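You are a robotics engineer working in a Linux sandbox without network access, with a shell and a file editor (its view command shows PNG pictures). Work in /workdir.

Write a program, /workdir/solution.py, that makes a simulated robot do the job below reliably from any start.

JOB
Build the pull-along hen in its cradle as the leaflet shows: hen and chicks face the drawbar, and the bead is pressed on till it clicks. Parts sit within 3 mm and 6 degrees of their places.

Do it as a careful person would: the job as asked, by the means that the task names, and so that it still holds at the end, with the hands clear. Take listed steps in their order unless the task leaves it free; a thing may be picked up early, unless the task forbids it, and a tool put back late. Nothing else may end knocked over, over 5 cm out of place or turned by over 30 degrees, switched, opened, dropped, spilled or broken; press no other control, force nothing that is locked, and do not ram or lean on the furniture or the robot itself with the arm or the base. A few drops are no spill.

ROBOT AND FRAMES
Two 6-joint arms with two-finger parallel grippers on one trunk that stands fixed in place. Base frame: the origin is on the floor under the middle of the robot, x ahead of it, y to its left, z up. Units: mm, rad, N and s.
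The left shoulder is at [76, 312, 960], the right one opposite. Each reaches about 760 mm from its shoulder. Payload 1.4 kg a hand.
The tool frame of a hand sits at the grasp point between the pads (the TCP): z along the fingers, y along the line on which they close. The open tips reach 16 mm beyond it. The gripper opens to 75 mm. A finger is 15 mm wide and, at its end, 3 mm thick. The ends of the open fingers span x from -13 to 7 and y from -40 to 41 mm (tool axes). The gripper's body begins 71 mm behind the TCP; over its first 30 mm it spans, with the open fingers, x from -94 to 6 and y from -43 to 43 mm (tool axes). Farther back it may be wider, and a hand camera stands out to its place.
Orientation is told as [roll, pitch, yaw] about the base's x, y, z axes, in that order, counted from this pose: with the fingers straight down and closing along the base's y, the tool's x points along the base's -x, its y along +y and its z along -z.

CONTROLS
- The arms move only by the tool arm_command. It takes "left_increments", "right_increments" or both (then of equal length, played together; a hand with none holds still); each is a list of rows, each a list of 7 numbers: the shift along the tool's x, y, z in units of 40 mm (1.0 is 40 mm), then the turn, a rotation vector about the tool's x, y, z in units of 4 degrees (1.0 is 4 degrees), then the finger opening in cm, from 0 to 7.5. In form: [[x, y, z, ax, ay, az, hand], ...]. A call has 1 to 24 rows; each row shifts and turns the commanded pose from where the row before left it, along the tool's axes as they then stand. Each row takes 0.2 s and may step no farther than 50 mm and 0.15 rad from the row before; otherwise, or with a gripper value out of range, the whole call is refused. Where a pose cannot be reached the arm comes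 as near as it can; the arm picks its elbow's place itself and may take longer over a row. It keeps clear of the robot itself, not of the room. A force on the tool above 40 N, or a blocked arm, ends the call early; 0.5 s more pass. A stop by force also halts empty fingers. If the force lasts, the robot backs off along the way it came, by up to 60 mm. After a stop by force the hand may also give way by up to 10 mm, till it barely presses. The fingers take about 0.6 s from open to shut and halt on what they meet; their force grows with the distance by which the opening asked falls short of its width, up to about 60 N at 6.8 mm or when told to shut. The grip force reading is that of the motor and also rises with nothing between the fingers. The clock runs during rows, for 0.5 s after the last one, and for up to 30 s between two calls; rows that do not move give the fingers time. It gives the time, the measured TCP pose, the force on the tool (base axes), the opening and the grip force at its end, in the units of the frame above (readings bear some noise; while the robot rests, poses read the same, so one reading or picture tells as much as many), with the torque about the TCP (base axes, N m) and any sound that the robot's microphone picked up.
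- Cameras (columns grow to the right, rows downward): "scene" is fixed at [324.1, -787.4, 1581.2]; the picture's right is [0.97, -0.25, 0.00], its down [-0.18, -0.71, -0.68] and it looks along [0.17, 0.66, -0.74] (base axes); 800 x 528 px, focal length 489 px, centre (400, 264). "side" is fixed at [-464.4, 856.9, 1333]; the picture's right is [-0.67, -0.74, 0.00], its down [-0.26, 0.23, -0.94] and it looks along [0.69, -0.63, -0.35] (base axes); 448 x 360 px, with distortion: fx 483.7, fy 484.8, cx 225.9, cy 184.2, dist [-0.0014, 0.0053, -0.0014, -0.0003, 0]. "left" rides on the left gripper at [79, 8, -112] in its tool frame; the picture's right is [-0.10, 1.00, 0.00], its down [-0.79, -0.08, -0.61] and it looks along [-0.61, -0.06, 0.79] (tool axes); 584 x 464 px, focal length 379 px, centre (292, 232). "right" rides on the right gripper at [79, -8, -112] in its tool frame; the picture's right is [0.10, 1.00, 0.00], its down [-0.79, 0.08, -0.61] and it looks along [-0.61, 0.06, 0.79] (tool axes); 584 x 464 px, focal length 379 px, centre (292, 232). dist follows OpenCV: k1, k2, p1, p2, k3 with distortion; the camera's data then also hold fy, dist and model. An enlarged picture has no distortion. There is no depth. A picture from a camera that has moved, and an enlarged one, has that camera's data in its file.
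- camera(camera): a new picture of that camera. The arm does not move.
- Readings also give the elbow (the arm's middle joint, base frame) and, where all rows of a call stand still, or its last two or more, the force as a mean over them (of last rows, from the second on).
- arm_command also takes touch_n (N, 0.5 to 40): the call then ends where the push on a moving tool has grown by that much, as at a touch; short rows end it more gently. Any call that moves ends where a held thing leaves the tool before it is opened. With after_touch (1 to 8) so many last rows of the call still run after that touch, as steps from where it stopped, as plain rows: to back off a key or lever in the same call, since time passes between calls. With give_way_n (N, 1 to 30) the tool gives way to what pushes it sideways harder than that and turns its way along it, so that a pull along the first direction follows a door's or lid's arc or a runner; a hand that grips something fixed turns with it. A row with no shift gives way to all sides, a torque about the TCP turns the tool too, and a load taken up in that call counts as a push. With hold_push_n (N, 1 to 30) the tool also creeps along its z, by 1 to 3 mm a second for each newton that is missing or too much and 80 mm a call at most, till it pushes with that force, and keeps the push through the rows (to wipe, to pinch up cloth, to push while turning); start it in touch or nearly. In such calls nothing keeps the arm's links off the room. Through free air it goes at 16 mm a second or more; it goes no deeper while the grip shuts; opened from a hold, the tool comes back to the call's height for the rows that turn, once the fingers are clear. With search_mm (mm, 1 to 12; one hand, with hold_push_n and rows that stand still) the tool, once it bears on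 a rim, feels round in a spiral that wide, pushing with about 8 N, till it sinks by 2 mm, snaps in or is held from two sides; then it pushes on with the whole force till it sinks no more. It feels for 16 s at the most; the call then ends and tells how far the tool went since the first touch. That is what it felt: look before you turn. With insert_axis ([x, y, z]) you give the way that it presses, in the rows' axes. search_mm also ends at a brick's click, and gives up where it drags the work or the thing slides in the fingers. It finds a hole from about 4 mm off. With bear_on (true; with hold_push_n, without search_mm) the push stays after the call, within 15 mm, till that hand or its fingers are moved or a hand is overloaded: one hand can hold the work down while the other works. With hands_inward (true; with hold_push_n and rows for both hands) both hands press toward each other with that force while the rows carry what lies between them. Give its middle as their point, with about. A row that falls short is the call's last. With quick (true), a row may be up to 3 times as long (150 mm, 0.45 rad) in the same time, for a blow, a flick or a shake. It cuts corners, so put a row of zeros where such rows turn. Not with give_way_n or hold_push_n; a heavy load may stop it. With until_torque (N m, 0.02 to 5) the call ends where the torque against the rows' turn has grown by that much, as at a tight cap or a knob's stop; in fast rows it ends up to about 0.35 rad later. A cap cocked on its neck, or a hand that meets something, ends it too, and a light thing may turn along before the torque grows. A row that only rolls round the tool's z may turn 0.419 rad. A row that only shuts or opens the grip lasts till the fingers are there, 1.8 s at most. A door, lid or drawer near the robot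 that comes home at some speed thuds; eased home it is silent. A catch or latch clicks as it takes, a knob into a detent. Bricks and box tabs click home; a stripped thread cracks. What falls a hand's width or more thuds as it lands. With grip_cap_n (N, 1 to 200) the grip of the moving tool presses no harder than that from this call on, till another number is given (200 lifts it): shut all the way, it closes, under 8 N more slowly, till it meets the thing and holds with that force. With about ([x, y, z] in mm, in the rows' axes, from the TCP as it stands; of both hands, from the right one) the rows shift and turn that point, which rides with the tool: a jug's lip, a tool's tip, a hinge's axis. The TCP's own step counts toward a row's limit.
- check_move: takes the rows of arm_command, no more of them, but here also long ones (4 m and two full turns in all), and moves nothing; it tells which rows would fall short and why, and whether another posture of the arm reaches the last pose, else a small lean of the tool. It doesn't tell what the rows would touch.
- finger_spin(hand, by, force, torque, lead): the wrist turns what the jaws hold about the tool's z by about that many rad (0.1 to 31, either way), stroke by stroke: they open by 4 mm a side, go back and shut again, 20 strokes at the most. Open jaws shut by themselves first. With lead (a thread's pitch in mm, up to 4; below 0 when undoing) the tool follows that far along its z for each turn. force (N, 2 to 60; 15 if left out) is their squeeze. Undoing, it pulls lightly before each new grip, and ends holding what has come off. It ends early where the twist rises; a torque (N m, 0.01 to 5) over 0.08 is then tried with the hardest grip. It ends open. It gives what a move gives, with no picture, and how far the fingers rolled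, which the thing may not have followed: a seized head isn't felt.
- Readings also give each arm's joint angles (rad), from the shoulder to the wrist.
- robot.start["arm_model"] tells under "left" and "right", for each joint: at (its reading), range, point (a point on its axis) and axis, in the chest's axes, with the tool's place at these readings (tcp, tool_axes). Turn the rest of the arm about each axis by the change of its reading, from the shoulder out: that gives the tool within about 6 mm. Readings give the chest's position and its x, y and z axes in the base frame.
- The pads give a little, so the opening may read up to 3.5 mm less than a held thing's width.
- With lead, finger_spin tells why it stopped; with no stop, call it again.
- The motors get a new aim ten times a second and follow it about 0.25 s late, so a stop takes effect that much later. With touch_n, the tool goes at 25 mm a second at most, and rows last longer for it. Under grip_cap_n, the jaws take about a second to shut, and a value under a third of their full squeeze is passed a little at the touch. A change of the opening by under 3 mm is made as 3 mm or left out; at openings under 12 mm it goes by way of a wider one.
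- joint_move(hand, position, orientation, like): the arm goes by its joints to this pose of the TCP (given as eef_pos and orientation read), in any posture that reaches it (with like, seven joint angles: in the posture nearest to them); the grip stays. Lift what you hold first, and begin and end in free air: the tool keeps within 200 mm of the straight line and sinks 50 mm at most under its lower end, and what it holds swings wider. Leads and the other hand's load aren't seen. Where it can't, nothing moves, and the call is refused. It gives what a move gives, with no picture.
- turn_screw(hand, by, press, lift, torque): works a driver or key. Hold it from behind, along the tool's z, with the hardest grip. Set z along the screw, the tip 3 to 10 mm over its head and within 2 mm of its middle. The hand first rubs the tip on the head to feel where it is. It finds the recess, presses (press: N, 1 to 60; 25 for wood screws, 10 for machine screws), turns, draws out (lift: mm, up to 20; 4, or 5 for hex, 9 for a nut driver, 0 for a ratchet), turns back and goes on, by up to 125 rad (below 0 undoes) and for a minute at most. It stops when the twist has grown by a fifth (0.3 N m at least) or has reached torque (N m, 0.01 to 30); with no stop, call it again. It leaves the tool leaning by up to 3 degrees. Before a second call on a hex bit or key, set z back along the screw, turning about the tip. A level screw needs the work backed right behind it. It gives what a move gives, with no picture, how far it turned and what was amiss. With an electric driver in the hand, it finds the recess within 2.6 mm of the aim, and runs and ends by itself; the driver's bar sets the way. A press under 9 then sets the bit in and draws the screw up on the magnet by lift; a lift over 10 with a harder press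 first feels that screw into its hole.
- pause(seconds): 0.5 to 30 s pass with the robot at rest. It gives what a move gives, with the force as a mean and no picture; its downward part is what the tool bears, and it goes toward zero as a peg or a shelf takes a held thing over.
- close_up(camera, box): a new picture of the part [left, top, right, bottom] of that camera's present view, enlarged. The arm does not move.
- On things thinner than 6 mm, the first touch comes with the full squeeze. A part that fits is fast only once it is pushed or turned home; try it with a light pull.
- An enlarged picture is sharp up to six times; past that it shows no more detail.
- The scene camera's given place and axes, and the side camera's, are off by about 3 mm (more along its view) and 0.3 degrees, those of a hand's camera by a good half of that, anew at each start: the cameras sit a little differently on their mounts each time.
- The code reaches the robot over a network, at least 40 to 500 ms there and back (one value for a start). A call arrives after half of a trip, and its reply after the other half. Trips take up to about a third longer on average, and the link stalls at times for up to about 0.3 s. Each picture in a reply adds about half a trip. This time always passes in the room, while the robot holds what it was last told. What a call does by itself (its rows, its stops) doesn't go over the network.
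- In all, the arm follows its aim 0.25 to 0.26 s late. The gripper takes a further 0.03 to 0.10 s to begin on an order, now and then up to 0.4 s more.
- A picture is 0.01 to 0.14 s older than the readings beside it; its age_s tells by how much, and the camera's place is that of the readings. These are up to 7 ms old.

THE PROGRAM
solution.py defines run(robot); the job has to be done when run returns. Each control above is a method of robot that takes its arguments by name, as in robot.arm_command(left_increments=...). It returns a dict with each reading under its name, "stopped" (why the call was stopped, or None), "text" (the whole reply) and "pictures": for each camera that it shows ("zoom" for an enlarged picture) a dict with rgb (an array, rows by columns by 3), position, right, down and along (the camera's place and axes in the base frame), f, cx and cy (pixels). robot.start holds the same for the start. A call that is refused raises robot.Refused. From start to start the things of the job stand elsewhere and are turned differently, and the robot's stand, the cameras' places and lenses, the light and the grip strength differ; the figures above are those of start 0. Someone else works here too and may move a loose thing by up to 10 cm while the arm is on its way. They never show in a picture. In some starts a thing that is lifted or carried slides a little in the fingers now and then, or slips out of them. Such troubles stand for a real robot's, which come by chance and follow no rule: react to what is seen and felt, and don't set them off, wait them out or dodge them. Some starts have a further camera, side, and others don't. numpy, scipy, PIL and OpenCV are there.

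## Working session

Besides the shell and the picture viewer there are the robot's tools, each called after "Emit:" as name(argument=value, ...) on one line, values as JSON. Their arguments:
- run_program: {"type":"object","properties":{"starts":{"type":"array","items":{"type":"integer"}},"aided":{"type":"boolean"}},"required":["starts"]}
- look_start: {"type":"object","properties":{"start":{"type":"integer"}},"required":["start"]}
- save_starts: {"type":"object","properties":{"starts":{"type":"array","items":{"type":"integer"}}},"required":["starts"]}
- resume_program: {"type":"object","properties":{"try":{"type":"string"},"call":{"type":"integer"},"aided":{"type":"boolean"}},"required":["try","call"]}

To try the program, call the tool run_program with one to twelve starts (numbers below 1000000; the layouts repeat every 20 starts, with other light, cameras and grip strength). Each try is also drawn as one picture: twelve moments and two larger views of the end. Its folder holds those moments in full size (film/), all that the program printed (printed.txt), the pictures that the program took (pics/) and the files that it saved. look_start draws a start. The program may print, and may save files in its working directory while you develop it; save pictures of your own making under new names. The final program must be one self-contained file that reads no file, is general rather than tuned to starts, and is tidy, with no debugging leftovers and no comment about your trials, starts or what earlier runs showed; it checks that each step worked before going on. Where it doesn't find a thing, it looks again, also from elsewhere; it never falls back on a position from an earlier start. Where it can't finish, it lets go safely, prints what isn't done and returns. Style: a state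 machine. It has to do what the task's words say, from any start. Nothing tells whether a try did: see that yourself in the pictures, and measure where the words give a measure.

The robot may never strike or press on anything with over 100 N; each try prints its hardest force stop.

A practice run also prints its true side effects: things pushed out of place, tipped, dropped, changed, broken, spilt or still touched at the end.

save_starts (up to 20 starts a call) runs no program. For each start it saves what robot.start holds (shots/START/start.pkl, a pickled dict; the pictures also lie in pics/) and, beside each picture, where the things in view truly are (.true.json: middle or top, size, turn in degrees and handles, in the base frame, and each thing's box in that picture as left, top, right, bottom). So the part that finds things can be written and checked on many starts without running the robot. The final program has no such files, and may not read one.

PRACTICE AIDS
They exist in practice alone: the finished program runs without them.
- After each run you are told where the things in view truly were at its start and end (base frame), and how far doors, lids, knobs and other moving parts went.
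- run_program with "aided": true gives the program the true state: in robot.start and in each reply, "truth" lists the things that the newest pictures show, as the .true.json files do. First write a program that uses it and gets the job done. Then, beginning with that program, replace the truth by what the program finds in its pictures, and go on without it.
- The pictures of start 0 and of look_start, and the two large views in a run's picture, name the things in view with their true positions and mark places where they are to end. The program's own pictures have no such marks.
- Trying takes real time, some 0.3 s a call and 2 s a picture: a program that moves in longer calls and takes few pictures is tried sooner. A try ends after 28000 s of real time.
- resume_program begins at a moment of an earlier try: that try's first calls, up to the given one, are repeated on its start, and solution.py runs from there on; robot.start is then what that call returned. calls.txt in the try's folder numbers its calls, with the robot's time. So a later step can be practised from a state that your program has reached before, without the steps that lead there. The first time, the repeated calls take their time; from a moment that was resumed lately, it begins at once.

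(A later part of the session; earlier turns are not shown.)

```bash
cd /workdir && cat src/h_cell.py
```

```text
# ---------------------------------------------------------------- the cell

TABLE, WINDOW, DIM = 740.0, 65.0, 30.0
FEWEST_EDGES, SURE, PLAIN = 15, 0.55, 0.72
PICTURE_FLOOR = spread(0.12, 0.05)
STILL, SHIFTED = spread(0.3, 0.2), spread(3, 6)
FIXTURES = ("cradle", "chassis", "tray1", "tray2")


def on_table(mm, degrees):
    """The spread of something that can only slide and turn on its base."""
    return spread([mm, mm, 0.03 * min(mm, 10)], [0.02, 0.02, degrees])


PINCH_POINT = frame([0, 0, 8])
SLID = spread([4, 0.6, 4], [3, 10, 3])


class Thing(Node):
    """A part or a fixture, with its shape. A held part's doubts are given along the hand's axes."""

    def __init__(self, belief, kind, parent, base, sigma):
        super().__init__(belief, parent, base, sigma)
        self.kind, self.shape = kind, SHAPES[kind]
        self.found, self.handled, self.fallen, self.play = True, False, False, sigma
        self.seat = self.origin = None

    @property
    def holder(self):
        return self.parent if isinstance(self.parent, Arm) else None

    @property
    def known(self):
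        return all(thing.found for thing in lineage(self))

    @property
    def wander(self):
        """How far it may go when something disturbs it."""
        if self.holder:
            return SLID
        if self.kind == "chassis":
            return spread(1.5, [0.5, 5, 0.4])
        return SHIFTED if self.parent or self.kind not in FIXTURES else on_table(12, 4)

    def _doubt(self, sigma):
        axes = twists(inv(self.base) @ PINCH_POINT) if self.holder else np.eye(6)
        return axes * sigma ** 2 @ axes.T

    def put(self, parent, base, sigma):
        self.parent, self.base, self.play = parent, base, sigma
        self.belief.fade(self.index, 0, self._doubt(sigma))

    def loosen(self, sigma):
        if not isinstance(self.parent, Thing):
            self.base, self.belief.x[self.index] = self.local, 0
        self.belief.fade(self.index, 1, self._doubt(sigma))

    def jostle(self):
        """It may have moved within the play that it has on its host, and so may they on theirs."""
        for thing in lineage(self)[1:]:
            self.belief.fade(thing.index, 0.7, 0.7 * thing.play)

    def unseat(self):
        if self.seat:
            self.seat.part, self.seat, self.origin = None, None, self.seat


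class Camera(Node):
    """A camera, and the gains that make the table grey in its pictures."""

    frames = 1

    def __init__(self, belief, name, picture, arm=None):
        if arm is None:
            super().__init__(belief, None, camera_pose(picture), spread([3, 3, 6], 0.4))
        else:
            super().__init__(belief, arm, inv(arm.read) @ camera_pose(picture), spread(2, 0.3))
        self.name, self.balance = name, None
        self.lens = View(picture)
        self.view([picture])

    def covers(self, point):
        seen = place(inv(self.pose), point)
        return seen[2] > 40 and self.lens.inside(self.lens.pixels(seen), 10)

    def view(self, pictures):
        if self.balance is None:
            colours = table_colours(View(pictures[0], self.pose), 80, np.inf)
            colours = colours[np.linalg.norm(hues(colours)[:, :2], axis=1) < 0.28]
            self.balance = TABLE_GREY / np.median(colours, 0) if len(colours) >= 100 else None
        return View(pictures[0], self.pose, (1, 1, 1) if self.balance is None else self.balance)


class DimCamera(Camera):
    """A camera in a room so dim that a view takes the mean of several pictures. Their grain lifts the black."""

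    def __init__(self, belief, name, picture, arm=None):
        blue = cv2.GaussianBlur(picture["rgb"][..., 2].astype(np.float32), (0, 0), 2.5)
        self.black, self.tables = max(1.25 * float(np.percentile(blue, 4)), 0.1), []
        self.frames = int(np.clip((self.black / 0.19) ** 2, 6, 16))
        super().__init__(belief, name, picture, arm)

    def developed(self, pictures, blur):
        mean = cv2.GaussianBlur(np.mean([picture["rgb"] for picture in pictures], 0, np.float32), (0, 0), blur)
        return dict(pictures[-1], rgb=np.maximum(mean - self.black * np.exp(1 - mean / self.black), 0))

    def view(self, pictures):
        """The table's hue is taken from the first picture of it, and its brightness from the later ones."""
        colours = table_colours(View(self.developed(pictures, 2), self.pose), 75, 1.4)
        if len(colours):
            self.tables.append(np.maximum(colours.mean(0), 0.1))
        tables = np.array(self.tables or [np.full(3, DIM / 6)])
        level = np.median(tables.mean(1)[len(tables) > 1:])
        table = level * tables[0] / tables[0].mean()
        return DimView(self.developed(pictures, 1.0 if level > 2.2 else 1.6), self.pose, table)


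def table_colours(view, percentile, brightest):
    """The colours that a view shows of the bare table, which is about as bright as a percentile of its top."""
    pixels = view.project(np.array([(x, y, TABLE) for x in range(350, 760, 10) for y in range(-600, 450, 10)]))
    pixels = pixels[view.inside(pixels)]
    if len(pixels) < 200:
        return np.zeros((0, 3))
    colours = view.sample(pixels[:, None])[:, 0]
    light = colours.mean(1) / max(np.percentile(colours.mean(1), percentile), 0.01)
    return colours[(light > 0.6) & (light < brightest)]


class Cell:
    """The robot, the things on the table, and what is known of them."""

    def __init__(self, robot):
        self.robot, self.belief = robot, Belief()
        self.arms = {side: Arm(robot, self.belief, side) for side in ("left", "right")}
        self.arms["left"].other, self.arms["right"].other = self.arms["right"], self.arms["left"]
        pictures = robot.start["pictures"]
        kind = DimCamera if table_colours(View(pictures["scene"]), 75, 1.4).mean() < DIM else Camera
        self.cameras = {name: kind(self.belief, name, pictures[name], self.arms.get(name)) for name in pictures}
        self.things, self.chassis, self.depth = [], None, LEAFLET_FRONT

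    def add(self, kind, parent, base, sigma):
        self.things.append(Thing(self.belief, kind, parent, base, sigma))
        return self.things[-1]

    def riding_on(self, node):
        """A thing and all that it carries."""
        return [node] + [t for child in self.things if child.parent is node for t in self.riding_on(child)]

    def obstacles(self, without=(), extra=()):
        return Obstacles([(t.shape, t.pose) for t in self.things if t.known and t not in without] + [*extra], self.depth)

    def bodies(self, camera=None):
        """Everything that a camera can see, by its owner."""
        owned = [(thing, thing.shape, thing.pose) for thing in self.things if thing.known]
        for arm in self.arms.values():
            owned += [(arm, shape, pose) for shape, pose in arm_bodies(arm)
                      if shape is not SHAPES["lens"] or camera is None or camera.parent is not arm]
        return [owner for owner, _, _ in owned], [(shape, pose) for _, shape, pose in owned]

    def snap(self, name, target=None, window=WINDOW):
        """A new picture; enlarged to so many mm around a point, if one is given."""
        camera = self.cameras[name]
        frames = range(camera.frames)
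        if target is None:
            return camera, camera.view([self.robot.camera(camera=name)["pictures"][name] for _ in frames])
        lens, point = camera.lens, place(inv(camera.pose), target)
        size = np.array([lens.width, lens.height])
        half = size / 2 * np.clip(2 * window * lens.f / max(point[2], 1) / lens.height, 1 / 6, 1)
        middle = np.clip(lens.pixels(point), half, size - half)
        box = [int(round(v)) for v in (*(middle - half), *(middle + half))]
        return camera, camera.view([self.robot.close_up(camera=name, box=box)["pictures"]["zoom"] for _ in frames])

    def fit(self, shot, node, slack=STILL, blind=False):
        """Looks for a node, with what it carries, near where it should be; if blind, within slack only."""
        camera, view = shot
        view.pose = camera.pose
        owners, bodies = self.bodies(camera)
        group = self.riding_on(node) if isinstance(node, Thing) else [node]
        movers, leaders = ([i for i, owner in enumerate(owners) if owner in some] for some in (group, [node]))
        doubt = np.diag(slack ** 2) + (0 if blind else 1.5 * doubt_between(node, camera, node.pose))
        return Fit(view, bodies, movers, node.pose, doubt, None if blind else leaders)

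    def learn(self, shot, node):
        """The farther a fit departs from what is known, the more of its edges must bear it out."""
        fit = self.fit(shot, node)
        if min(fit.support, fit.detail + 0.25) < np.interp(apart(fit.start, fit.pose)[0], (2, 4.5), (0, 0.75)):
            fit.sureness = min(fit.sureness, SURE)
        if fit.expected >= FEWEST_EDGES and fit.sureness > SURE:
            self.belief.learn(relative_rows(node, shot[0], fit.start), fit.information, fit.pull, PICTURE_FLOOR)
        return fit

    def measure(self, shots, node):
        """Fits a node in pictures of the same moment, and learns from them.

        It counts as having moved only if that fits them clearly better.
        Tells whether it was found, or None if the pictures leave that open.
        """
        belief, base = self.belief, getattr(node, "base", None)
        before, outcomes = (belief.x, belief.P), []
        for first in [None, *range(len(shots))]:
            belief.x, belief.P, node.base = before[0].copy(), before[1].copy(), base
            if first is not None:
                node.loosen(node.wander)
            fits = [self.learn(shot, node) for shot in shots[first:] + shots[:first or 0]]
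            fits = [fit for fit in fits if fit.expected >= FEWEST_EDGES]
            merit = np.mean([min(fit.support, fit.sureness) for fit in fits] or [0])
            best = max([fit.sureness for fit in fits] or [PLAIN])
            found = None if SURE < best <= PLAIN else bool(best > PLAIN)
            outcomes.append((merit - 0.17 * (first is not None), found, belief.x, belief.P, node.base))
            if first is None and (merit > PLAIN or not fits or not isinstance(node, Thing)):
                break
        if max(outcome[0] for outcome in outcomes) < 0.5:
            outcomes = outcomes[:1]
        _, found, belief.x, belief.P, node.base = max(outcomes, key=lambda outcome: outcome[0])
        return found

    def recalibrate(self):
        """Opens what has been learnt of the arms and the cameras to doubt, and learns it anew from wide views."""
        for node in (*self.arms.values(), *self.cameras.values()):
            self.belief.fade(node.index, 1, 0.4 * self.belief.first_doubt[node.index])
        for name, camera in self.cameras.items():
            if camera.parent:
                self.look([name], [camera.parent, self.chassis])
            else:
                self.look([name], [self.chassis], self.chassis.pose[:3, 3], 200)

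    def look(self, names, nodes, *zoom):
        shots = [self.snap(name, *zoom) for name in names if not zoom or self.cameras[name].covers(zoom[0])]
        return [self.measure(shots, node) for node in nodes]


def lineage(thing):
    """A thing and those it rides on, from the bottom up."""
    return (lineage(thing.parent) if isinstance(thing.parent, Thing) else []) + [thing]


def stack(thing):
    """The same without the cradle, which stays where it is."""
    return [member for member in lineage(thing) if member.kind != "cradle"]
```

```bash
cd /workdir && cat src/k_travel.py && grep -n "def \|^class " src/m_job.py
```

```text
# ---------------------------------------------------------------- travelling

TRAVEL_ROOM, AMPLE_ROOM, ELBOW_ROOM = 14.0, 30.0, 45.0
JOINT_LEVERS = np.array([480.0, 480.0, 350.0, 230.0, 180.0, 100.0])


class Space:
    """The room that an arm, with its load, has among the things and beside the other arm."""

    def __init__(self, cell, arm):
        self.arm, other = arm, arm.other
        load = cell.riding_on(arm)[1:]
        self.load = np.concatenate([place(t.local, t.shape.sparse) for t in load] + [np.zeros((0, 3))])
        self.obstacles = cell.obstacles(load, hand_bodies(other.pose, other.gap))
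        self.other_hand, self.other_limbs = hand_balls(other.pose, other.gap), limb_balls(other, other.q)

    def room(self, postures):
        """The tool's pose and the least clearance in each posture. The arms' bulky parts need more."""
        tools = np.array([self.arm.pose_at(q) for q in postures])
        hand = hand_balls(tools, np.full(len(tools), self.arm.gap))
        limbs = np.array([limb_balls(self.arm, q) for q in postures])
        laden = np.concatenate([hand, [np.c_[place(T, self.load), np.ones(len(self.load))] for T in tools]], 1)
        balls = np.concatenate([laden, limbs], 1)
        bulky = np.min([between_balls(balls, self.other_limbs), between_balls(limbs, self.other_hand),
                        between_balls(hand[:, PALM], self.other_hand[PALM])], 0)
        return tools, np.min([self.obstacles.clearance(balls, AMPLE_ROOM), between_balls(laden, self.other_hand[PALM]),
                              bulky - BULK_ROOM + TRAVEL_ROOM, room_at_trunk(laden)], 0)


def detours(arm, q):
    """Postures that lead away from things."""
    tool = arm.pose_at(q)
    inward = unit((arm.chain.foot - tool[:3, 3]) * [1, 1, 0])
    poses = [shifted(tool @ frame(-back * Z), up * Z + near * inward)
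             for back, up, near in ((0, 40, 0), (0, 80, 0), (0, 140, 0), (45, 0, 0), (90, 0, 0), (40, 50, 0),
                                    (50, 110, 0), (0, 50, 40), (0, 100, 80), (0, 15, 70), (0, 25, 10), (20, 0, 20))]
    postures, room = arm.reach(np.array(poses))
    return [*postures[room > 2], *(q - [0, lift, 0, 0, 0, 0] for lift in (0.15, 0.35))]


def lane(space, start, goal):
    """Postures between two others that hold the load over the free strip of table before the chassis."""
    tools = np.array([space.arm.pose_at(q) for q in np.linspace(start, goal, 7)])
    tools[:, 0, 3] += LANE - tools[:, 0] @ [*space.load.mean(0), 1]
    tools = np.concatenate([shifted(tools, (x, 0, z)) for x in (-15, 30) for z in (-25, 10, 45, 90)])
    postures, room = space.arm.reach(tools)
    return postures[room > 2]


def find_way(space, start, goal, thrift=1.0):
    """Postures that lead from one to the other with room to spare, and the room at each."""
    ends, end_room = space.room([start, goal])

    def spare(postures):
        tools, room = space.room(postures)
        near_ends = end_room + 0.12 / thrift * strides(tools[:, None], ends) - 0.6 * thrift
        return room, room >= np.minimum(TRAVEL_ROOM / thrift, near_ends.min(1))

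    random = np.random.default_rng(int(thrift))
    scattered = (start + (goal - start) * random.random((40, 1)) + random.normal(0, 0.25, (40, 6))
                 - [0, 0.3, 0, 0, 0, 0]).clip(JOINT_RANGE[:, 0] + 0.1, JOINT_RANGE[:, 1] - 0.1)
    laden = len(space.load) > 0
    vias = np.array([*detours(space.arm, start), *detours(space.arm, goal), *scattered,
                     *(lane(space, start, goal) if laden else ())])
    nodes = np.vstack([start, goal, vias[spare(vias)[1] & (vias[:, 2] > ELBOW_ZERO + 2 * LEAST_BEND)]])
    cost, legs = cdist(nodes * JOINT_LEVERS, nodes * JOINT_LEVERS) + 30, {}
    length = cost.copy()
    if laden:
        spots = np.array([place(space.arm.pose_at(q), space.load.mean(0)) for q in nodes])
        cost *= 1 + hazard(np.linspace(spots, spots[:, None], 7)).mean(0)
    while True:
        total, before = dijkstra(cost, indices=0, return_predecessors=True)
        if np.isinf(total[1]):
            return find_way(space, start, goal, thrift + 1) if thrift < 3 else None
        route = [1]
        while route[0]:
            route.insert(0, before[route[0]])
        steps = list(zip(route, route[1:]))
        for a, b in (step for step in steps if step not in legs):
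            postures = np.linspace(nodes[a], nodes[b], int(length[a, b] / 16) + 2)[1:]
            room, enough = spare(postures[::5])
            if enough.all():
                room, enough = spare(postures)
            if not enough.all():
                cost[a, b] = cost[b, a] = np.inf
                break
            legs[a, b] = postures, room
        else:
            return [np.concatenate(part) for part in zip(*(legs[step] for step in steps))]


def follow(arm, postures, room, short):
    """Drives along a way, the slower the less room there is, and stops short of its end."""
    tools = np.array([arm.read] + [arm.chain.tool(q) for q in postures])
    rows = np.cumsum(strides(tools[1:], tools[:-1]) / np.clip(1.5 * room, 10, 45)).astype(int)
    far = np.nonzero(strides(tools[1:], tools[-1]) >= short)[0]
    if len(far):
        kept = np.append(np.nonzero(np.diff(rows[:far[-1] + 1]))[0], far[-1])
        arm.drive(tools[kept + 1], pace=48)
        arm.idle_force = max(arm.idle_force, arm.force)


def park(cell, arm):
    way = find_way(Space(cell, arm), arm.q, PARKED)
    if way is None:
        raise Setback(f"the {arm.side} arm has no way back")
    follow(arm, *way, 0)


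def travel(cell, arm, goal, short=0.0):
    """Takes an arm to a tool pose. An idle arm that is in the way is parked first."""
    posture, room = arm.solve(goal)
    if room < -1:
        raise Setback(f"the {arm.side} arm cannot reach")
    other = arm.other
    idle = len(cell.riding_on(other)) == 1 and other.escape is None and np.abs(other.q - PARKED).max() > 0.1
    crowded = idle and between_balls(arm_balls(arm, goal, arm.gap), arm_balls(other, other.pose, other.gap)) < ELBOW_ROOM
    way = None if crowded else find_way(Space(cell, arm), arm.q, posture)
    if way is None and idle:
        park(cell, other)
        way = find_way(Space(cell, arm), arm.q, posture)
    if way is None:
        raise Impasse(f"the {arm.side} arm has no clear way")
    follow(arm, *way, short)


def set_opening(cell, arm, opening):
    """Opens or shuts an empty hand, after drawing it back from whatever the fingers would meet."""
    if abs(arm.opening - opening) < 1:
        return
    other = arm.other
    obstacles, gaps = cell.obstacles(extra=hand_bodies(other.pose, other.gap)), np.linspace(arm.gap, opening, 12)
    for q in (arm.q, *detours(arm, arm.q)):
        if obstacles.clearance(hand_balls(np.array([arm.pose_at(q)] * len(gaps)), gaps)).min() > 4:
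            if q is not arm.q:
                travel(cell, arm, arm.pose_at(q))
            break
    arm.spread_to(opening)


# ---------------------------------------------------------------- choosing viewpoints

def looking(eye, target):
    return frame(eye, tool_axes(target - eye, -Z + 1e-3 * X))


def in_sight(cell, eye, target, things, unseen):
    """How well some things near a point show from an eye, 0 to 1."""
    lens = dict(rgb=np.zeros((64, 64, 3)), f=32 * np.linalg.norm(target - eye) / (0.7 * WINDOW), cx=32, cy=32)
    view = View(lens, looking(eye, target))
    owners, bodies = cell.bodies()
    everything = Drawing(view, bodies, [i for i, owner in enumerate(owners) if owner is not unseen])
    merit = 1.0
    for thing in things:
        group = [i for i, owner in enumerate(owners) if owner in cell.riding_on(thing)]
        shown = np.isin(everything.owners[everything.face], group).sum()
        merit *= shown / max(np.count_nonzero(Drawing(view, bodies, group).face), 1)
    return merit


def onlookers(cell, target, things):
    """The fixed cameras that have a fair view of some things near a point."""
    return [name for name, camera in cell.cameras.items() if camera.parent is None and camera.covers(target)
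            and in_sight(cell, camera.pose[:3, 3], target, things, None) > 0.35]


def crossing(rays, across):
    """How far rays are from running along any of some directions, 0 to 1."""
    return np.prod([np.linalg.norm(np.cross(rays, unit(a)), axis=-1) for a in across], 0) * np.ones(len(rays))


def viewpoint(cell, arm, target, things, across, distances, work):
    """A tool pose, clear of the other tool's poses, from which things near a point show well; and how well."""
    random, count = np.random.default_rng(0), 6000
    mount = cell.cameras[arm.side].local
    aside = np.c_[random.uniform(-20, -8, count), random.uniform(-10, 10, count), np.zeros(count)] * DEGREE
    turns = Rotation.random(count, random_state=0)
    eyes = frames(target - turns.apply(Z) * random.uniform(*distances, (count, 1)),
                  (turns * Rotation.from_rotvec(aside)).as_matrix())
    tools = eyes @ inv(mount)
    effort = strain(arm, tools) + np.linalg.norm((arm.reach(tools)[0] - arm.q) * JOINT_LEVERS, axis=1) / 900
    far = np.linalg.norm(eyes[:, :3, 3] - target, axis=1)
    rays = unit(eyes[:, :3, 3] - target)
    hoped = crossing(rays, across) * np.exp(-effort / 12) * (distances[0] / far) ** 0.4 * (rays[:, 2] > 0.12)
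    lost = [thing.shape.radius for thing in cell.things if thing.kind in PINCHES and not thing.known]
    hoped *= tools[:, 2, 3] > TABLE + 2 * max(lost, default=0)
    other = np.vstack([arm_balls(arm.other, T, arm.other.gap) for T in (arm.other.pose, *work)])
    space, best = Space(cell, arm), (None, 0.0)
    for _ in range(90):
        k = hoped.argmax()
        if hoped[k] <= best[1]:
            break
        if (between_balls(arm_balls(arm, tools[k], WIDE_OPEN), other) > ELBOW_ROOM + 5
                and space.room([arm.reach(tools[k])[0]])[1][0] > 25):
            merit = hoped[k] * in_sight(cell, eyes[k, :3, 3], target, things, arm)
            best = max(best, (tools[k], merit), key=lambda pair: pair[1])
            hoped[rays @ rays[k] > np.cos(12 * DEGREE)] = 0
        hoped[k] = 0
    return best


def post_observer(cell, arm, target, things, across=(), distances=(200, 400), work=()):
    """Takes an idle arm to where its camera sees things well, and tells whether there is such a place."""
    goal, merit = viewpoint(cell, arm, target, things, across, distances, work)
    if merit > 0.05:
        set_opening(cell, arm, WIDE_OPEN)
        travel(cell, arm, goal)
    return merit > 0.05


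# ---------------------------------------------------------------- pressing with the fingertips

HOLD_OFFSET, HOLD_FORCE = 18.0, 26.0
FIRM, HARDEST = 20.0, 32.0
PUSHING_GAP, EASY_REACH = 6.0, 470.0


def fingertip(axes):
    """The point of shut fingers that meets a level face first."""
    return [1.4, 0, TIP + 0.8] - np.multiply.outer(np.clip(30 * axes[..., 2, 0], -5, 5), X)


def bearing_pose(cell, arm, spots, others):
    """Where shut fingertips can bear down on one of some spots, clear of the other tool's poses; and the cost."""
    random, count = np.random.default_rng(0), 5000
    angles = random.uniform(-1, 1, (count, 3)) * [180, 60, 10 if len(spots) == 1 else 30]
    axes = Rotation.from_euler("ZYX", angles, degrees=True).as_matrix() @ HAND_DOWN
    tools = frames(random.choice(spots, count) - np.einsum("nij,nj->ni", axes, fingertip(axes)), axes)
    cost = strain(arm, tools, 20 * Z) + 12 * (1 + tools[:, 2, 2])
    other = np.vstack([arm_balls(arm.other, T, arm.other.gap + LEAVING_PLAY) for T in others])
    order = np.argsort(cost)[:min(300, np.isfinite(cost).sum())]
    if len(order):
        order = order[cell.obstacles().clearance(hand_balls(shifted(tools[order], 7 * Z), 0 * order)) > 4.5]
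    room = np.array([between_balls(bulk_balls(arm, T), other) for T in tools[order]])
    if not np.any(room > BULK_ROOM):
        return None, np.inf
    cost = np.where(room > BULK_ROOM, cost[order] + 100 / np.clip(room, 1, 120), np.inf)
    return tools[order[cost.argmin()]], cost.min()


def come_to_bear(cell, arm, pose):
    """Brings shut fingertips to just above a pose."""
    set_opening(cell, arm, 0)
    travel(cell, arm, shifted(pose, 28 * Z))
    arm.escape = 30 * Z
    arm.settle(shifted(pose, 8 * Z), (1.5, 1.5, 3), fingertip(pose), np.eye(3))


def bear_down(arm, pose, depth):
    """Presses ever harder with the fingertips until they have sunk by some depth, and tells how far they sank."""
    tip, force, sunk = fingertip(pose), 8.0, 0.0
    for _ in range(15):
        arm.press(shifted(pose, -(sunk + 1) * Z), -force * Z, tip)
        miss = arm.miss(pose, tip)
        if np.linalg.norm(miss[:2]) > 7:
            break
        moving, sunk = -miss[2] > sunk + 1.2, max(sunk, -miss[2])
        if sunk > depth + 1 or not moving and force >= (FIRM if sunk > depth - 2.5 else HARDEST):
            break
        force += 3 * (not moving)
    return sunk


def holding_pose(cell, arm, side, work):
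    """Where an arm can press on one side of the chassis while the other works; None if nowhere."""
    spots = place(cell.chassis.pose, [(side * HOLD_OFFSET, y, 0) for y in range(-165, 135, 3)])
    return bearing_pose(cell, arm, spots, work)[0]


def hold_down(cell, arm, side, work):
    """Presses on one side of the chassis until the arm is told to get clear; tells whether there is room to."""
    pose = holding_pose(cell, arm, side, work)
    if pose is not None:
        come_to_bear(cell, arm, pose)
        arm.go(pose, pace=3, pressing=True)
        arm.press(pose, -HOLD_FORCE * Z, fingertip(pose))
        cell.chassis.jostle()
    return pose is not None


def touching_poses(arm, spot, obstacles):
    """Poses in which an arm has room to bring its fingertips down to a spot."""
    axes = Rotation.random(40000, random_state=0).as_matrix()
    tools = frames(spot - np.einsum("nij,nj->ni", axes, fingertip(axes)), axes)
    tools = tools[np.isfinite(strain(arm, tools, 28 * Z)) & (tools[:, 2, 2] < -0.4)]
    if len(tools):
        hands = hand_balls(tools, np.full(len(tools), PUSHING_GAP))
        tools[:, 2, 3] += spot[2] - (hands[..., 2] - hands[..., 3]).min(1)
        tools = tools[obstacles.clearance(hands[:, PALM]) > 0]
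    return tools


def slides(arm, part, obstacles):
    """Ways for an arm's fingertips to push a lying part: the cost, their first pose, their stroke, the part's shift."""
    random, count = np.random.default_rng(0), 8000
    points, itself = place(part.pose, part.shape.sparse), Obstacles([(part.shape, part.pose)])
    middle = np.r_[points[:, :2].mean(0), max(points[:, 2].min(), TABLE) + 2]
    tools = touching_poses(arm, middle, obstacles)
    if not len(tools):
        return
    shifts = random.normal(0, 75, (count, 3)) * [1, 1, 0]
    tools = shifted(random.choice(tools, count), -unit(shifts) * random.uniform(8, part.shape.radius + 25, (count, 1)))
    cost = strain(arm, tools, 28 * Z) + strain(arm, shifted(tools, shifts), 28 * Z) + 6 * (1 + tools[:, 2, 2])
    ends, margin = (middle + shifts)[:, :2], part.shape.radius + 25
    sane = np.all((ends > WHOLE_TABLE[0] + margin) & (ends < WHOLE_TABLE[1] - [0, margin]), 1)
    sane &= np.isfinite(cost) & (np.linalg.norm(shifts, axis=1) > 20)
    body = np.c_[points, np.ones(len(points))][points[:, 2] > middle[2] + 2]
    least, shares, reached = min(obstacles.clearance(body) - 0.5, 2), np.linspace(0, 1, 12)[:, None, None], set()
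    for k in (k for k in np.argsort(cost) if sane[k] and tuple(shifts[k] // 20) not in reached):
        hand, shift = hand_balls(tools[k], PUSHING_GAP), np.append(shifts[k], 0)
        if itself.clearance(hand) > 3 and obstacles.clearance(hand) > 1.2:
            run_up = 2 * np.argmax(itself.clearance(hand + 22 * shares * unit(shift)) < 0)
            stroke = shift + run_up * unit(shift)
            if (run_up and obstacles.clearance(hand + shares * stroke).min() > 1.2
                    and obstacles.clearance(body + shares * shift).min() > least
                    and all(obstacles.clearance(limb_balls(arm, arm.reach(shifted(tools[k], share * stroke[:3]))[0])) > 5
                            for share in (0, 0.5, 1))):
                reached.add(tuple(shifts[k] // 20))
                yield cost[k], tools[k], stroke[:3], shifts[k]


def best_slide(cell, part):
    """The arm and its way to push a fallen part to where it offers the most grips, or else nearer to an arm."""
    obstacles, grips, plans = cell.obstacles([part]), grips_for(part.kind, True), []
    some = Grips(grips.frames[::5], grips.widths[::5], grips.costs[::5])
    obstacles.depth += 20
    for arm in cell.arms.values():
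        for cost, tool, stroke, shift in slides(arm, part, obstacles):
            poses = shifted(part.pose, shift) @ likenesses(part.kind)[::3]
            offered = Stop(arm, some, poses, 0, 20 * Z, TAKING_PLAY, obstacles, 0.4).workable(2)
            length = np.linalg.norm(shift)
            merit = np.log(np.exp(-offered.costs / 4).sum()) - length / 150 if len(offered.costs) else length / 100 - 20
            far = min(np.hypot(*(poses[0, :3, 3] - each.chain.foot)[:2]) for each in cell.arms.values())
            plans.append((merit - cost / 10 - max(far, EASY_REACH) / 25, arm, tool, stroke, shift))
    if not plans:
        raise Setback(f"the {part.kind} lies out of reach")
    return max(plans, key=lambda plan: plan[0])[1:]
14:class Fitting:
17:    def __init__(self, cell, part, move):
32:    def aim(self, short):
38:    def tip(self):
43:    def mouth(self):
47:    def short(self):
51:    def slid(self):
56:    def arrived(self):
64:    def groping(self):
68:    def watch(self):
82:    def settle(self, short, within):
86:    def advance(self, step, force):
93:    def note_miss(self):
102:    def ease(self):
118:class State(Enum):
145:class Verdict(Enum):
155:class Job:
158:    def __init__(self, robot):
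166:    def run(self, state=State.SURVEY):
181:    def held(self):
184:    def survey(self):
196:    def best_move(self, parts, clearances=TIGHT):
210:    def choose(self):
249:    def count_handling(self):
253:    def grasp_pose(self, back=0.0):
256:    def sight(self):
263:    def reach(self):
281:    def grasp(self):
329:    def examine(self):
339:    def misheld(self):
342:    def jammed(self, seat, shot):
353:    def drag(self):
371:    def slide(self):
390:    def route(self):
399:    def approach(self):
415:    def line_up(self):
432:    def enter(self):
460:    def push(self):
476:    def confirm(self):
489:    def release(self):
507:    def judge(self, seat, names):
520:    def views_of(self, seat):
531:    def check(self):
552:    def locked(self, seat):
558:    def tamp(self):
562:        def head():
597:    def pinch(self, grips, play, touched):
622:    def squeeze(self):
636:    def straighten(self):
646:    def inspect(self):
664:    def recover(self):
690:    def search(self):
711:    def put_down(self):
724:    def finish(self):
730:def run(robot):
```

```bash
cd /workdir && grep -n "def unpack" -A40 src/i_find.py; grep -n "class Obstacles" -A48 src/*.py | cut -d- -f3- | head -80
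```

```text
src/i_plan.py:79:class Obstacles:
    """Some bodies, each a (shape, pose) pair, in a cell of some depth or by themselves."""

    def __init__(self, bodies, depth=None):
        self.depth = depth
        self.fine, self.coarse = (
            cKDTree(np.concatenate([place(pose, getattr(shape, grain)) for shape, pose in bodies] + [[0 * Z]]),
                    balanced_tree=False, compact_nodes=False) for grain in ("cloud", "sparse"))

    def clearance(self, balls, most=6.0):
        """The least room around each set of balls."""
        room = np.minimum(room_in_cell(balls, self.depth), most) if self.depth else np.full(balls.shape[:-1], float(most))
        radii = balls.reshape(-1, *balls.shape[-2:])[0, :, 3]
        for tree, low, high in ((self.fine, 0, 4), (self.fine, 4, 8), (self.coarse, 8, 20),
                                (self.coarse, 20, 99)):
            chosen = (radii > low) & (radii <= high)
            if chosen.any():
                far = tree.query(balls[..., chosen, :3], eps=0.05,
                                 distance_upper_bound=radii[chosen].max() + most)[0]
                room[..., chosen] = np.minimum(room[..., chosen], far - radii[chosen])
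        return room.min(-1)


# ---------------------------------------------------------------- choosing grips

def slanted(degrees):
    """A direction in the plane of an upright part, from its front round to its top."""
    return turn(X, degrees) @ Y


# For each kind: a point between the pads, the line on which they close, and a cost.
PINCHES = {
    "wheel": [((0, 0, 0), Y, 0), ((3, 0, 2), Y, 0.5), ((3, 0, 6), Y, 1.2), ((0, 0, 21), X, 1.5)],
    "pin": [((0, 0, 27.7), Y, 0), ((0, 0, 30.7), Y, 0.5)],
    "bar": [((0, y, z), X, 0.02 * abs(y - 19) + 0.4 * (z - 6)) for y in (6, 19, 32) for z in (6, 7.5, 9)],
    "bead": [((0, 0, 10.5), Y, 0)],
    "hen": [((0, y, z), X, 0) for y, z in ((40, 106), (-20, 66), (18, 72), (44, 60), (-46, 62))]
           + [((x, 46.9, 106.7), slanted(-22), 1) for x in (-4, 4)] + [((x, 5, 46.5), Y, 6) for x in (-19, 19)],
    "wing": [((0, y, z), X, 0) for y, z in ((4, 10), (17, 9), (-18, 7), (2, -11), (20, -5), (-14, -5))]
            + [((x, -0.6, 8), slanted(-9), 1.5 + 0.2 * abs(x)) for x in (-2.5, 0, 2.5)]
            + [((x, 6, 1), slanted(105), 1 + 0.2 * abs(x)) for x in (-5.5, -4, -2.5, 0, 2.5, 4, 5.5)]
            + [((x, 7.5, -1), slanted(79.5), 14) for x in (-2.5, 2.5)],
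    "teal": [((0, -2, 44), X, 0), ((0, -1, 26), X, 0.3), ((0, -1, 10), X, 0.5), ((0, -2, 39.4), Y, 1),
             ((0, -2, 45), Y, 1.2), ((0, -0.3, 10), Y, 1), ((0, -0.6, 16), Y, 1)],
    "orange": [((0, -12, 44), X, 0), ((0, -4, 26), X, 0.3), ((0, -1, 10), X, 0.5),
               ((0, -9.5, 37.4), slanted(21), 1), ((0, -11, 43), slanted(18), 1.2), ((0, -12, 45), slanted(21), 1.2),
               ((0, -1.5, 10), slanted(10), 1), ((0, -2.5, 16), slanted(12), 1)],
    "blue": [((0, -19, 32), X, 0), ((0, -7, 19), X, 0.3), ((0, -2, 6), X, 0.5), ((0, -12, 26), slanted(45), 1),
             ((0, -17, 30), slanted(43), 1), ((0, -2.5, 10), slanted(18), 1)],
```

```bash
cd /workdir && sed -n 112,262p src/m_job.py; sed -n 470,507p src/m_job.py; sed -n 640,735p src/m_job.py
```

```text
# ---------------------------------------------------------------- the job

MOST_SETBACKS, MOST_HANDLINGS = 8, 9
ROOMY, TIGHT = (0.4,), (0.4, -1.0, -2.5)


class State(Enum):
    SURVEY = auto()
    CHOOSE = auto()
    REACH = auto()
    GRASP = auto()
    EXAMINE = auto()
    DRAG = auto()
    SLIDE = auto()
    ROUTE = auto()
    APPROACH = auto()
    LINE_UP = auto()
    ENTER = auto()
    PUSH = auto()
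    CONFIRM = auto()
    RELEASE = auto()
    CHECK = auto()
    TAMP = auto()
    SQUEEZE = auto()
    STRAIGHTEN = auto()
    INSPECT = auto()
    RECOVER = auto()
    SEARCH = auto()
    PUT_DOWN = auto()
    FINISH = auto()
    DONE = auto()


class Verdict(Enum):
    GOOD = auto()
    AMISS = auto()
    GONE = auto()


PRESSED_BY = {"pin": State.TAMP, "wing": State.SQUEEZE}
LOCKED_BY = {"wheel": "pin", "bar": "bead"}


class Job:
    """The state machine: each state is a method of the same name, which gives the next state."""

    def __init__(self, robot):
        self.cell = Cell(robot)
        self.seats = unpack(self.cell)
        self.setbacks, self.handlings, self.inspections = Counter(), Counter(), 0
        self.doubted, self.dragged = set(), set()
        self.seat = self.part = self.move = self.fitting = self.attempt = None
        self.suspect = self.vouched = None

    def run(self, state=State.SURVEY):
        while state is not State.DONE:
            try:
                state = getattr(self, state.name.lower())()
            except (Setback, self.cell.robot.Refused, ArithmeticError, LookupError, ValueError) as trouble:
                print(f"{state.name}: {trouble}")
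                self.setbacks[self.seat] += 1
                self.suspect = getattr(trouble, "thing", self.suspect)
                if self.attempt:
                    self.attempt[0].mishaps += [self.attempt[1]] * (4 if isinstance(trouble, Impasse) else 1)
                state = State.RECOVER if self.setbacks[self.seat] < MOST_SETBACKS + 4 else State.DONE
        left = [seat.name for seat in self.seats if not seat.done]
        print("Not done: " + ", ".join(left) if left else "The hen is built.")

    @property
    def held(self):
        return next((thing for thing in self.cell.things if thing.holder), None)

    def survey(self):
        """Finds the things, and learns the errors of both arms from them."""
        cell = self.cell
        roots = [thing for thing in cell.things if thing.parent is None]
        for shot in itertools.chain([cell.snap("scene")], overviews(cell)):
            if shot[0].parent:
                take_bearings(cell, shot)
            for thing in roots:
                if not thing.found and (thing.kind in FIXTURES or shot[0].parent):
                    find(cell, shot, thing)
        return State.CHOOSE

    def best_move(self, parts, clearances=TIGHT):
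        """The part that is easiest to bring to the seat, and what to do with it first."""
        relays = [seat.perch for seat in self.seats
                  if seat.kind == self.seat.kind and seat.kind in PERCHES and not (seat.part or seat.perch.part)]
        for least in clearances:
            best, chosen = Move(), None
            for part in parts:
                move = Routes(self.cell, part, least).first_move(self.seat, relays, best.cost)
                if move.cost < best.cost:
                    best, chosen = move, part
            if chosen:
                return chosen, best
        return None, None

    def choose(self):
        """Takes up the leaflet's next seat."""
        seat = next((seat for seat in self.seats if not seat.done), None)
        if seat is not self.seat:
            for arm in self.cell.arms.values():
                arm.mishaps.clear()
        self.seat, self.fitting, self.attempt = seat, None, None
        if self.setbacks[seat] >= MOST_SETBACKS:
            return State.FINISH
        if seat is None:
            return State.INSPECT
        self.suspect = next((thing for thing in self.cell.things if not thing.found), None)
        if self.suspect:
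            return State.SEARCH
        if seat in self.doubted:
            self.doubted.remove(seat)
            self.part = seat.part
            return State.CHECK
        if seat.part and (seat.kind == "pin" or seat.kind == "wing" and self.setbacks[seat] % 4 < 3):
            self.part = seat.part
            return PRESSED_BY[seat.kind]
        if seat.part and seat.kind == "bar" and self.locked(seat):
            return State.STRAIGHTEN
        spare = [thing for thing in self.cell.things
                 if thing.kind == seat.kind and not (thing.seat and thing.seat in self.seats)]
        begun = [thing for thing in spare if not thing.seat or thing.seat.whole in self.seats]
        parts = [seat.part] if seat.part else begun or spare
        tray, fallen = parts[0].parent, parts[0].fallen and not parts[0].seat
        self.cell.depth = max(LEAFLET_FRONT, fallen * (place(parts[0].pose, parts[0].shape.points)[:, 0].max() + 12))
        self.part, self.move = self.best_move(parts, ROOMY if fallen and self.setbacks[seat] % 2 == 0 else TIGHT)
        if self.part is None and fallen:
            self.part = parts[0]
            return State.SLIDE
        if self.part is None and tray and tray.kind in TRAY_LAYOUT and tray not in self.dragged:
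            self.part, self.move = dragging_move(self.cell, parts[0])
        if self.part is None:
            raise Setback(f"there is no way to bring the {seat.name}")
        return State.REACH

    def count_handling(self):
        self.handlings[self.seat] += 1
        self.setbacks[self.seat] += self.handlings[self.seat] > MOST_HANDLINGS

    def grasp_pose(self, back=0.0):
        return self.part.pose @ self.move.grip @ frame(-back * Z)

    def sight(self):
        """Looks at the part that is about to be taken. One that a search has just vouched for may show badly."""
        arm, nodes = self.move.arm, stack(self.part)
        seen = self.cell.look([arm.side] + [arm.other.side] * bool(self.part.holder), nodes)
        if seen[-1] is False and nodes[seen.index(False)] is not self.vouched:
            raise Missing(nodes[seen.index(False)])

                    break
            if fitting.groping and self.setbacks[self.seat] < MOST_SETBACKS / 2:
                fitting.arm.get_clear()
                raise Setback("the wing does not slide onto its pegs")
        return State.CONFIRM if fitting.groping and self.setbacks[self.seat] < MOST_SETBACKS / 2 else State.RELEASE

    def confirm(self):
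        """Has the other hand's camera see the hidden wing on its pegs before it is let go."""
        fitting, part = self.fitting, self.part
        arm, seat = fitting.arm, fitting.seat
        arm.other.get_clear()
        if post_observer(self.cell, arm.other, fitting.mouth, [part, seat.host], [seat.out], work=[arm.pose]):
            part.loosen(SLID / 2)
            seen = self.cell.look([*self.cell.arms], [*stack(seat.host), part], fitting.mouth)[-1]
            if seen and not seat.entered(part.pose):
                arm.get_clear()
                raise Setback("the wing has missed its pegs")
        return State.RELEASE

    def release(self):
        fitting, part = self.fitting, self.part
        arm, seat, short = fitting.arm, fitting.seat, max(fitting.short, 0)
        if fitting.force > GENTLE:
            arm.press(arm.pose, -GENTLE / 2 * seat.out, fitting.tip)
        fitting.ease()
        arm.spread_to(arm.gap + PAD_GIVE + LEAVING_PLAY)
        arm.escape, arm.pressing = -BACK_OFF * arm.pose[:3, 2], False
        seat.receive(part, SEATED, short)
        part.loosen(spread(0.5 + 0.5 * short * np.abs(seat.local_out), 1.5 + 2.5 * np.abs(seat.local_out)))
        arm.get_clear()
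        seat.host.jostle()
        if part.kind == "bead":
            seat.clicked = fitting.arrived
            if not seat.clicked:
                raise Setback("the bead did not click")
        return State.CHECK

    def judge(self, seat, names):
        self.pinch(Grips(seat.local @ grips.frames, grips.widths, grips.costs + 0.2 * (40 - leverage)), TAKING_PLAY + 4,
                   [seat.part])
        seat.receive(seat.part, SEATED)
        seat.part.loosen(spread(0, [0, 0, 3]))
        return State.CHECK

    def inspect(self):
        """Looks over the finished toy; whatever is amiss is taken up again."""
        self.inspections += 1
        if self.inspections > 2:
            return State.FINISH
        cell = self.cell
        for side, y in (("left", 90), ("right", -90)):
            post_observer(cell, cell.arms[side], place(cell.chassis.pose, (0, y, 40)), [cell.chassis], [Z], (280, 400))
        for seat in self.seats:
            seat.part.loosen(SEATED / 2 + spread(0, 2.0 * np.abs(seat.local_out)))
            nearest = "left" if seat.middle[1] > cell.chassis.pose[1, 3] else "right"
            verdict = (self.judge(seat, [nearest]) or self.judge(seat, [cell.arms[nearest].other.side])
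                       or self.judge(seat, onlookers(cell, seat.middle, [seat.part])))
            if verdict in (Verdict.AMISS, Verdict.GONE):
                seat.done = False
                self.doubted.add(seat)
        return State.CHOOSE if self.doubted else State.FINISH

    def recover(self):
        """Gets both hands clear after a setback, and finds out what they still hold."""
        cell, part, fitting = self.cell, self.held, self.fitting
        if part:
            part.holder.shut(GRIP_FORCE)
        if part and part.holder.gap < 3:
            self.suspect = part
            part.put(None, part.pose, STILL)
            part.found, part = False, None
        if part and fitting and fitting.arm.escape is not None and fitting.short < fitting.seat.depth - 3:
            self.suspect = None
            return State.RELEASE
        for arm in sorted(cell.arms.values(), key=lambda arm: arm.pressing):
            if arm.opening == 0 and arm.gap > 3 and not (part and part.holder is arm):
                arm.spread_to(arm.gap + PAD_GIVE + TAKING_PLAY)
            arm.get_clear()
        self.fitting = None
        if self.setbacks[self.seat] >= MOST_SETBACKS:
            return State.PUT_DOWN if part else State.FINISH
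        if part and self.suspect is part and self.setbacks[self.seat] % 3 == 0:
            return State.PUT_DOWN
        if part:
            suspect, self.suspect = self.suspect, None
            return State.EXAMINE if suspect is part else State.ROUTE
        return State.SEARCH if self.suspect else State.CHOOSE

    def search(self):
        """Finds a lost thing. A part may turn out to be in the seat that it came from, or was bound for."""
        cell, thing, self.suspect = self.cell, self.suspect, None
        thing = thing.parent if thing is cell.chassis else thing
        seat, before = thing.seat, thing.pose
        near = np.minimum(place(before, thing.shape.middle), [np.inf, np.inf, CHASSIS_TOP])
        if seat:
            seat.done = False
        thing.unseat()
        thing.found, thing.fallen = False, thing.handled
        if not search_for(cell, thing, near if before[0, 3] > TRUNK_FRONT else None, seat):
            self.setbacks[self.seat] += 3
            raise Setback(f"the {thing.kind} is nowhere to be seen")
        for seat in (seat for seat in (thing.origin, self.seat) if seat and seat.kind == thing.kind):
            short, aside, degrees = seat.misfit(thing.pose)
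            if short < seat.depth and aside < 4 and degrees < 12 and not (thing.seat or seat.part):
                seat.receive(thing, SHIFTED, short)
                self.doubted |= {seat} & {self.seat}
        self.vouched = thing if apart(before, thing.pose)[0] < 3 else None
        return State.CHOOSE

    def put_down(self):
        """Lays the held part on the table, to take it anew or to leave it there."""
        part = self.held
        arm = part.holder
        pose = laying_pose(self.cell, part)
        travel(self.cell, arm, shifted(pose, 25 * Z))
        arm.go(pose, pace=5)
        arm.spread_to(arm.gap + PAD_GIVE + TAKING_PLAY)
        part.put(None, part.pose, STILL)
        part.origin, self.suspect, arm.escape = None, part, 50 * Z
        arm.get_clear()
        return State.SEARCH if self.setbacks[self.seat] < MOST_SETBACKS else State.FINISH

    def finish(self):
        for arm in self.cell.arms.values():
            park(self.cell, arm)
        return State.DONE


def run(robot):
    Job(robot).run()
```

```bash
cd /workdir && cat src/i_find.py; cat dev/first.py dev/full.py
```

```text
# ---------------------------------------------------------------- finding things

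RASTER, UNSEEN = 3.0, 0.25
WHOLE_TABLE = np.array([[320.0, -640.0], [780.0, 460.0]])


def stencil(cell, thing, rest):
    """Points on a thing at rest, with what it carries, and on the ground around it.

    Gives the points, their paints, and weights that reward the paint on the thing only.
    """
    points, paints = [], []
    for member in cell.riding_on(thing):
        specks, faces = member.shape.specks
        pose, paint = rest @ inv(thing.pose) @ member.pose, member.shape.paints[faces]
        shown = (member.shape.normals[faces] @ pose[2, :3] > -0.3) & (paint == np.bincount(paint).argmax())
        if member.seat:
            shown &= specks[:, 2] > member.shape.points[:, 2].min() + member.seat.depth
        if member.kind != "cradle":
            points.append(place(pose, specks[shown]))
            paints.append(paint[shown])
    points, paints = np.concatenate(points), np.concatenate(paints)
    kinds, random = np.unique(paints), np.random.default_rng(0)
    chosen = np.concatenate([random.choice(np.nonzero(paints == kind)[0], max(20, 130 // len(kinds))) for kind in kinds])
    ways = circle(0, 0, 1, 24)
    corners = points[(points[:, :2] @ ways.T).argmax(0), :2] + 7 * ways
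    round_it = np.cumsum(np.linalg.norm(corners - np.roll(corners, 1, 0), axis=1))
    rim = np.transpose([np.interp(np.arange(48) / 48, round_it / round_it[-1], axis, period=1) for axis in corners.T])
    return (np.vstack([points[chosen], np.c_[rim, np.full(len(rim), points[:, 2].min())]]),
            np.r_[paints[chosen], np.full(len(rim), np.bincount(paints).argmax())],
            np.r_[np.full(len(chosen), 1 / len(chosen)), np.full(len(rim), -0.5 / len(rim))])


class Chart:
    """A picture's colours, laid out on level planes; what known things hide counts for little."""

    def __init__(self, cell, shot, margin):
        camera, self.view = shot
        self.view.pose = camera.pose
        owners, bodies = cell.bodies(camera)
        drawing = Drawing(self.view, bodies)
        flat = [i for i, owner in enumerate(owners) if isinstance(owner, Thing) and owner.kind in FIXTURES]
        self.hidden = ~np.isin(drawing.owners, [-1, *flat])[drawing.face]
        self.taken = drawing.paints[drawing.face]
        self.hues = self.view.hues(cv2.blur(self.view.rgb, (2, 2)))
        self.margin = int(margin / RASTER) + 1
        self.corner, self.size = WHOLE_TABLE[0], np.ceil((WHOLE_TABLE[1] - WHOLE_TABLE[0]) / RASTER).astype(int)
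        self.maps, self.layers = {}, {}

    def layer(self, paint, level):
        if paint not in self.maps:
            like = np.minimum(2.2 * self.view.patch_likeness(self.hues, paint), 1) * (self.taken != paint)
            self.maps[paint] = np.where(self.hidden, UNSEEN, like).astype(np.float32)
        if (paint, level) not in self.layers:
            view, origin = self.view, [*(self.corner - self.margin * RASTER), level * RASTER]
            lens = np.array([[view.f, 0, view.centre[0]], [0, view.f, view.centre[1]], [0, 0, 1]])
            plane = inv(view.pose)[:3] @ np.column_stack([[0, RASTER, 0, 0], [RASTER, 0, 0, 0], [*origin, 1]])
            self.layers[paint, level] = cv2.warpPerspective(
                self.maps[paint], lens @ plane, tuple(self.size[::-1] + 2 * self.margin),
                flags=cv2.INTER_LINEAR | cv2.WARP_INVERSE_MAP, borderValue=UNSEEN)
        return self.layers[paint, level]

    def scores(self, points, paints, weights):
        """How well a stencil matches at each place of the region."""
        total = np.zeros(self.size, np.float32)
        for (i, j, level), paint, weight in zip(np.round(points / RASTER).astype(int), paints, weights):
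            i, j = i + self.margin, j + self.margin
            cv2.scaleAdd(self.layer(paint, level)[i:i + self.size[0], j:j + self.size[1]], weight, total, total)
        return total


def guesses(cell, shot, thing, count=4):
    """The likeliest few poses of a thing that stands on the table, turned and shifted."""
    rest = frame((CHASSIS_TOP if thing.kind == "cradle" else TABLE) * Z)
    points, paints, weights = stencil(cell, thing, rest)
    reach = np.linalg.norm(points[:, :2], axis=1).max()
    chart, peaks = Chart(cell, shot, reach), []
    for yaw in np.linspace(0, 360, int(np.clip(reach / 2, 18, 72)), endpoint=False):
        scores = chart.scores(points @ turn(Z, yaw).T, paints, weights)
        for _ in range(2):
            i, j = np.unravel_index(scores.argmax(), scores.shape)
            peaks.append((scores[i, j], frame([*(chart.corner + RASTER * np.array([i, j])), 0], turn(Z, yaw)) @ rest))
            scores[max(i - 12, 0):i + 13, max(j - 12, 0):j + 13] = 0
    chosen = []
    for score, pose in sorted(peaks, key=lambda peak: -peak[0]):
        if score < max(0.3, 0.75 * max(peak[0] for peak in peaks)) or len(chosen) == count:
            break
        gaps = [apart(other @ nearest_likeness(thing.kind, inv(other) @ pose), pose) for other in chosen]
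        if all(mm > 20 or degrees > 35 for mm, degrees in gaps):
            chosen.append(pose)
    return chosen


def find(cell, shot, thing):
    """Looks all over one picture for a thing that stands on the table, and checks each guess in an enlarged one."""

    def fit_at(pose, close_up):
        thing.found = True
        thing.put(None, pose, np.zeros(6))
        fit = cell.fit(close_up, thing, spread(4, [2, 2, 5]), blind=True)
        thing.found = False
        return fit

    def merit(fit):
        return (fit.count >= 2 * FEWEST_EDGES and min(fit.support, fit.sureness) > 0.68) * (fit.support + 2 * fit.detail)

    middle = thing.shape.middle
    for guess in guesses(cell, shot, thing):
        close_up = cell.snap(shot[0].name, place(guess, middle), thing.shape.radius + 30)
        fit = fit_at(guess, close_up)
        if fit.support > 0.3:
            at = np.r_[place(fit.pose, middle)[:2], place(guess, middle)[2]]
            fit = max((fit_at(frame(at, turn(Z, yaw_of(fit.pose) + more)) @ frame(-middle), close_up)
                       for more in (0, 180)), key=merit)
        if merit(fit):
            thing.found = True
            thing.put(None, fit.start, on_table(40, 20))
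            cell.belief.learn(relative_rows(thing, shot[0], fit.start), fit.information, fit.pull, PICTURE_FLOOR)
            break
    return thing.found
DEV['stop']=99
run=devrun(lambda robot:Job(robot).run())
DEV['until']='front right wheel'
DEV['stop']=99
run=devrun(lambda robot:Job(robot).run())
```

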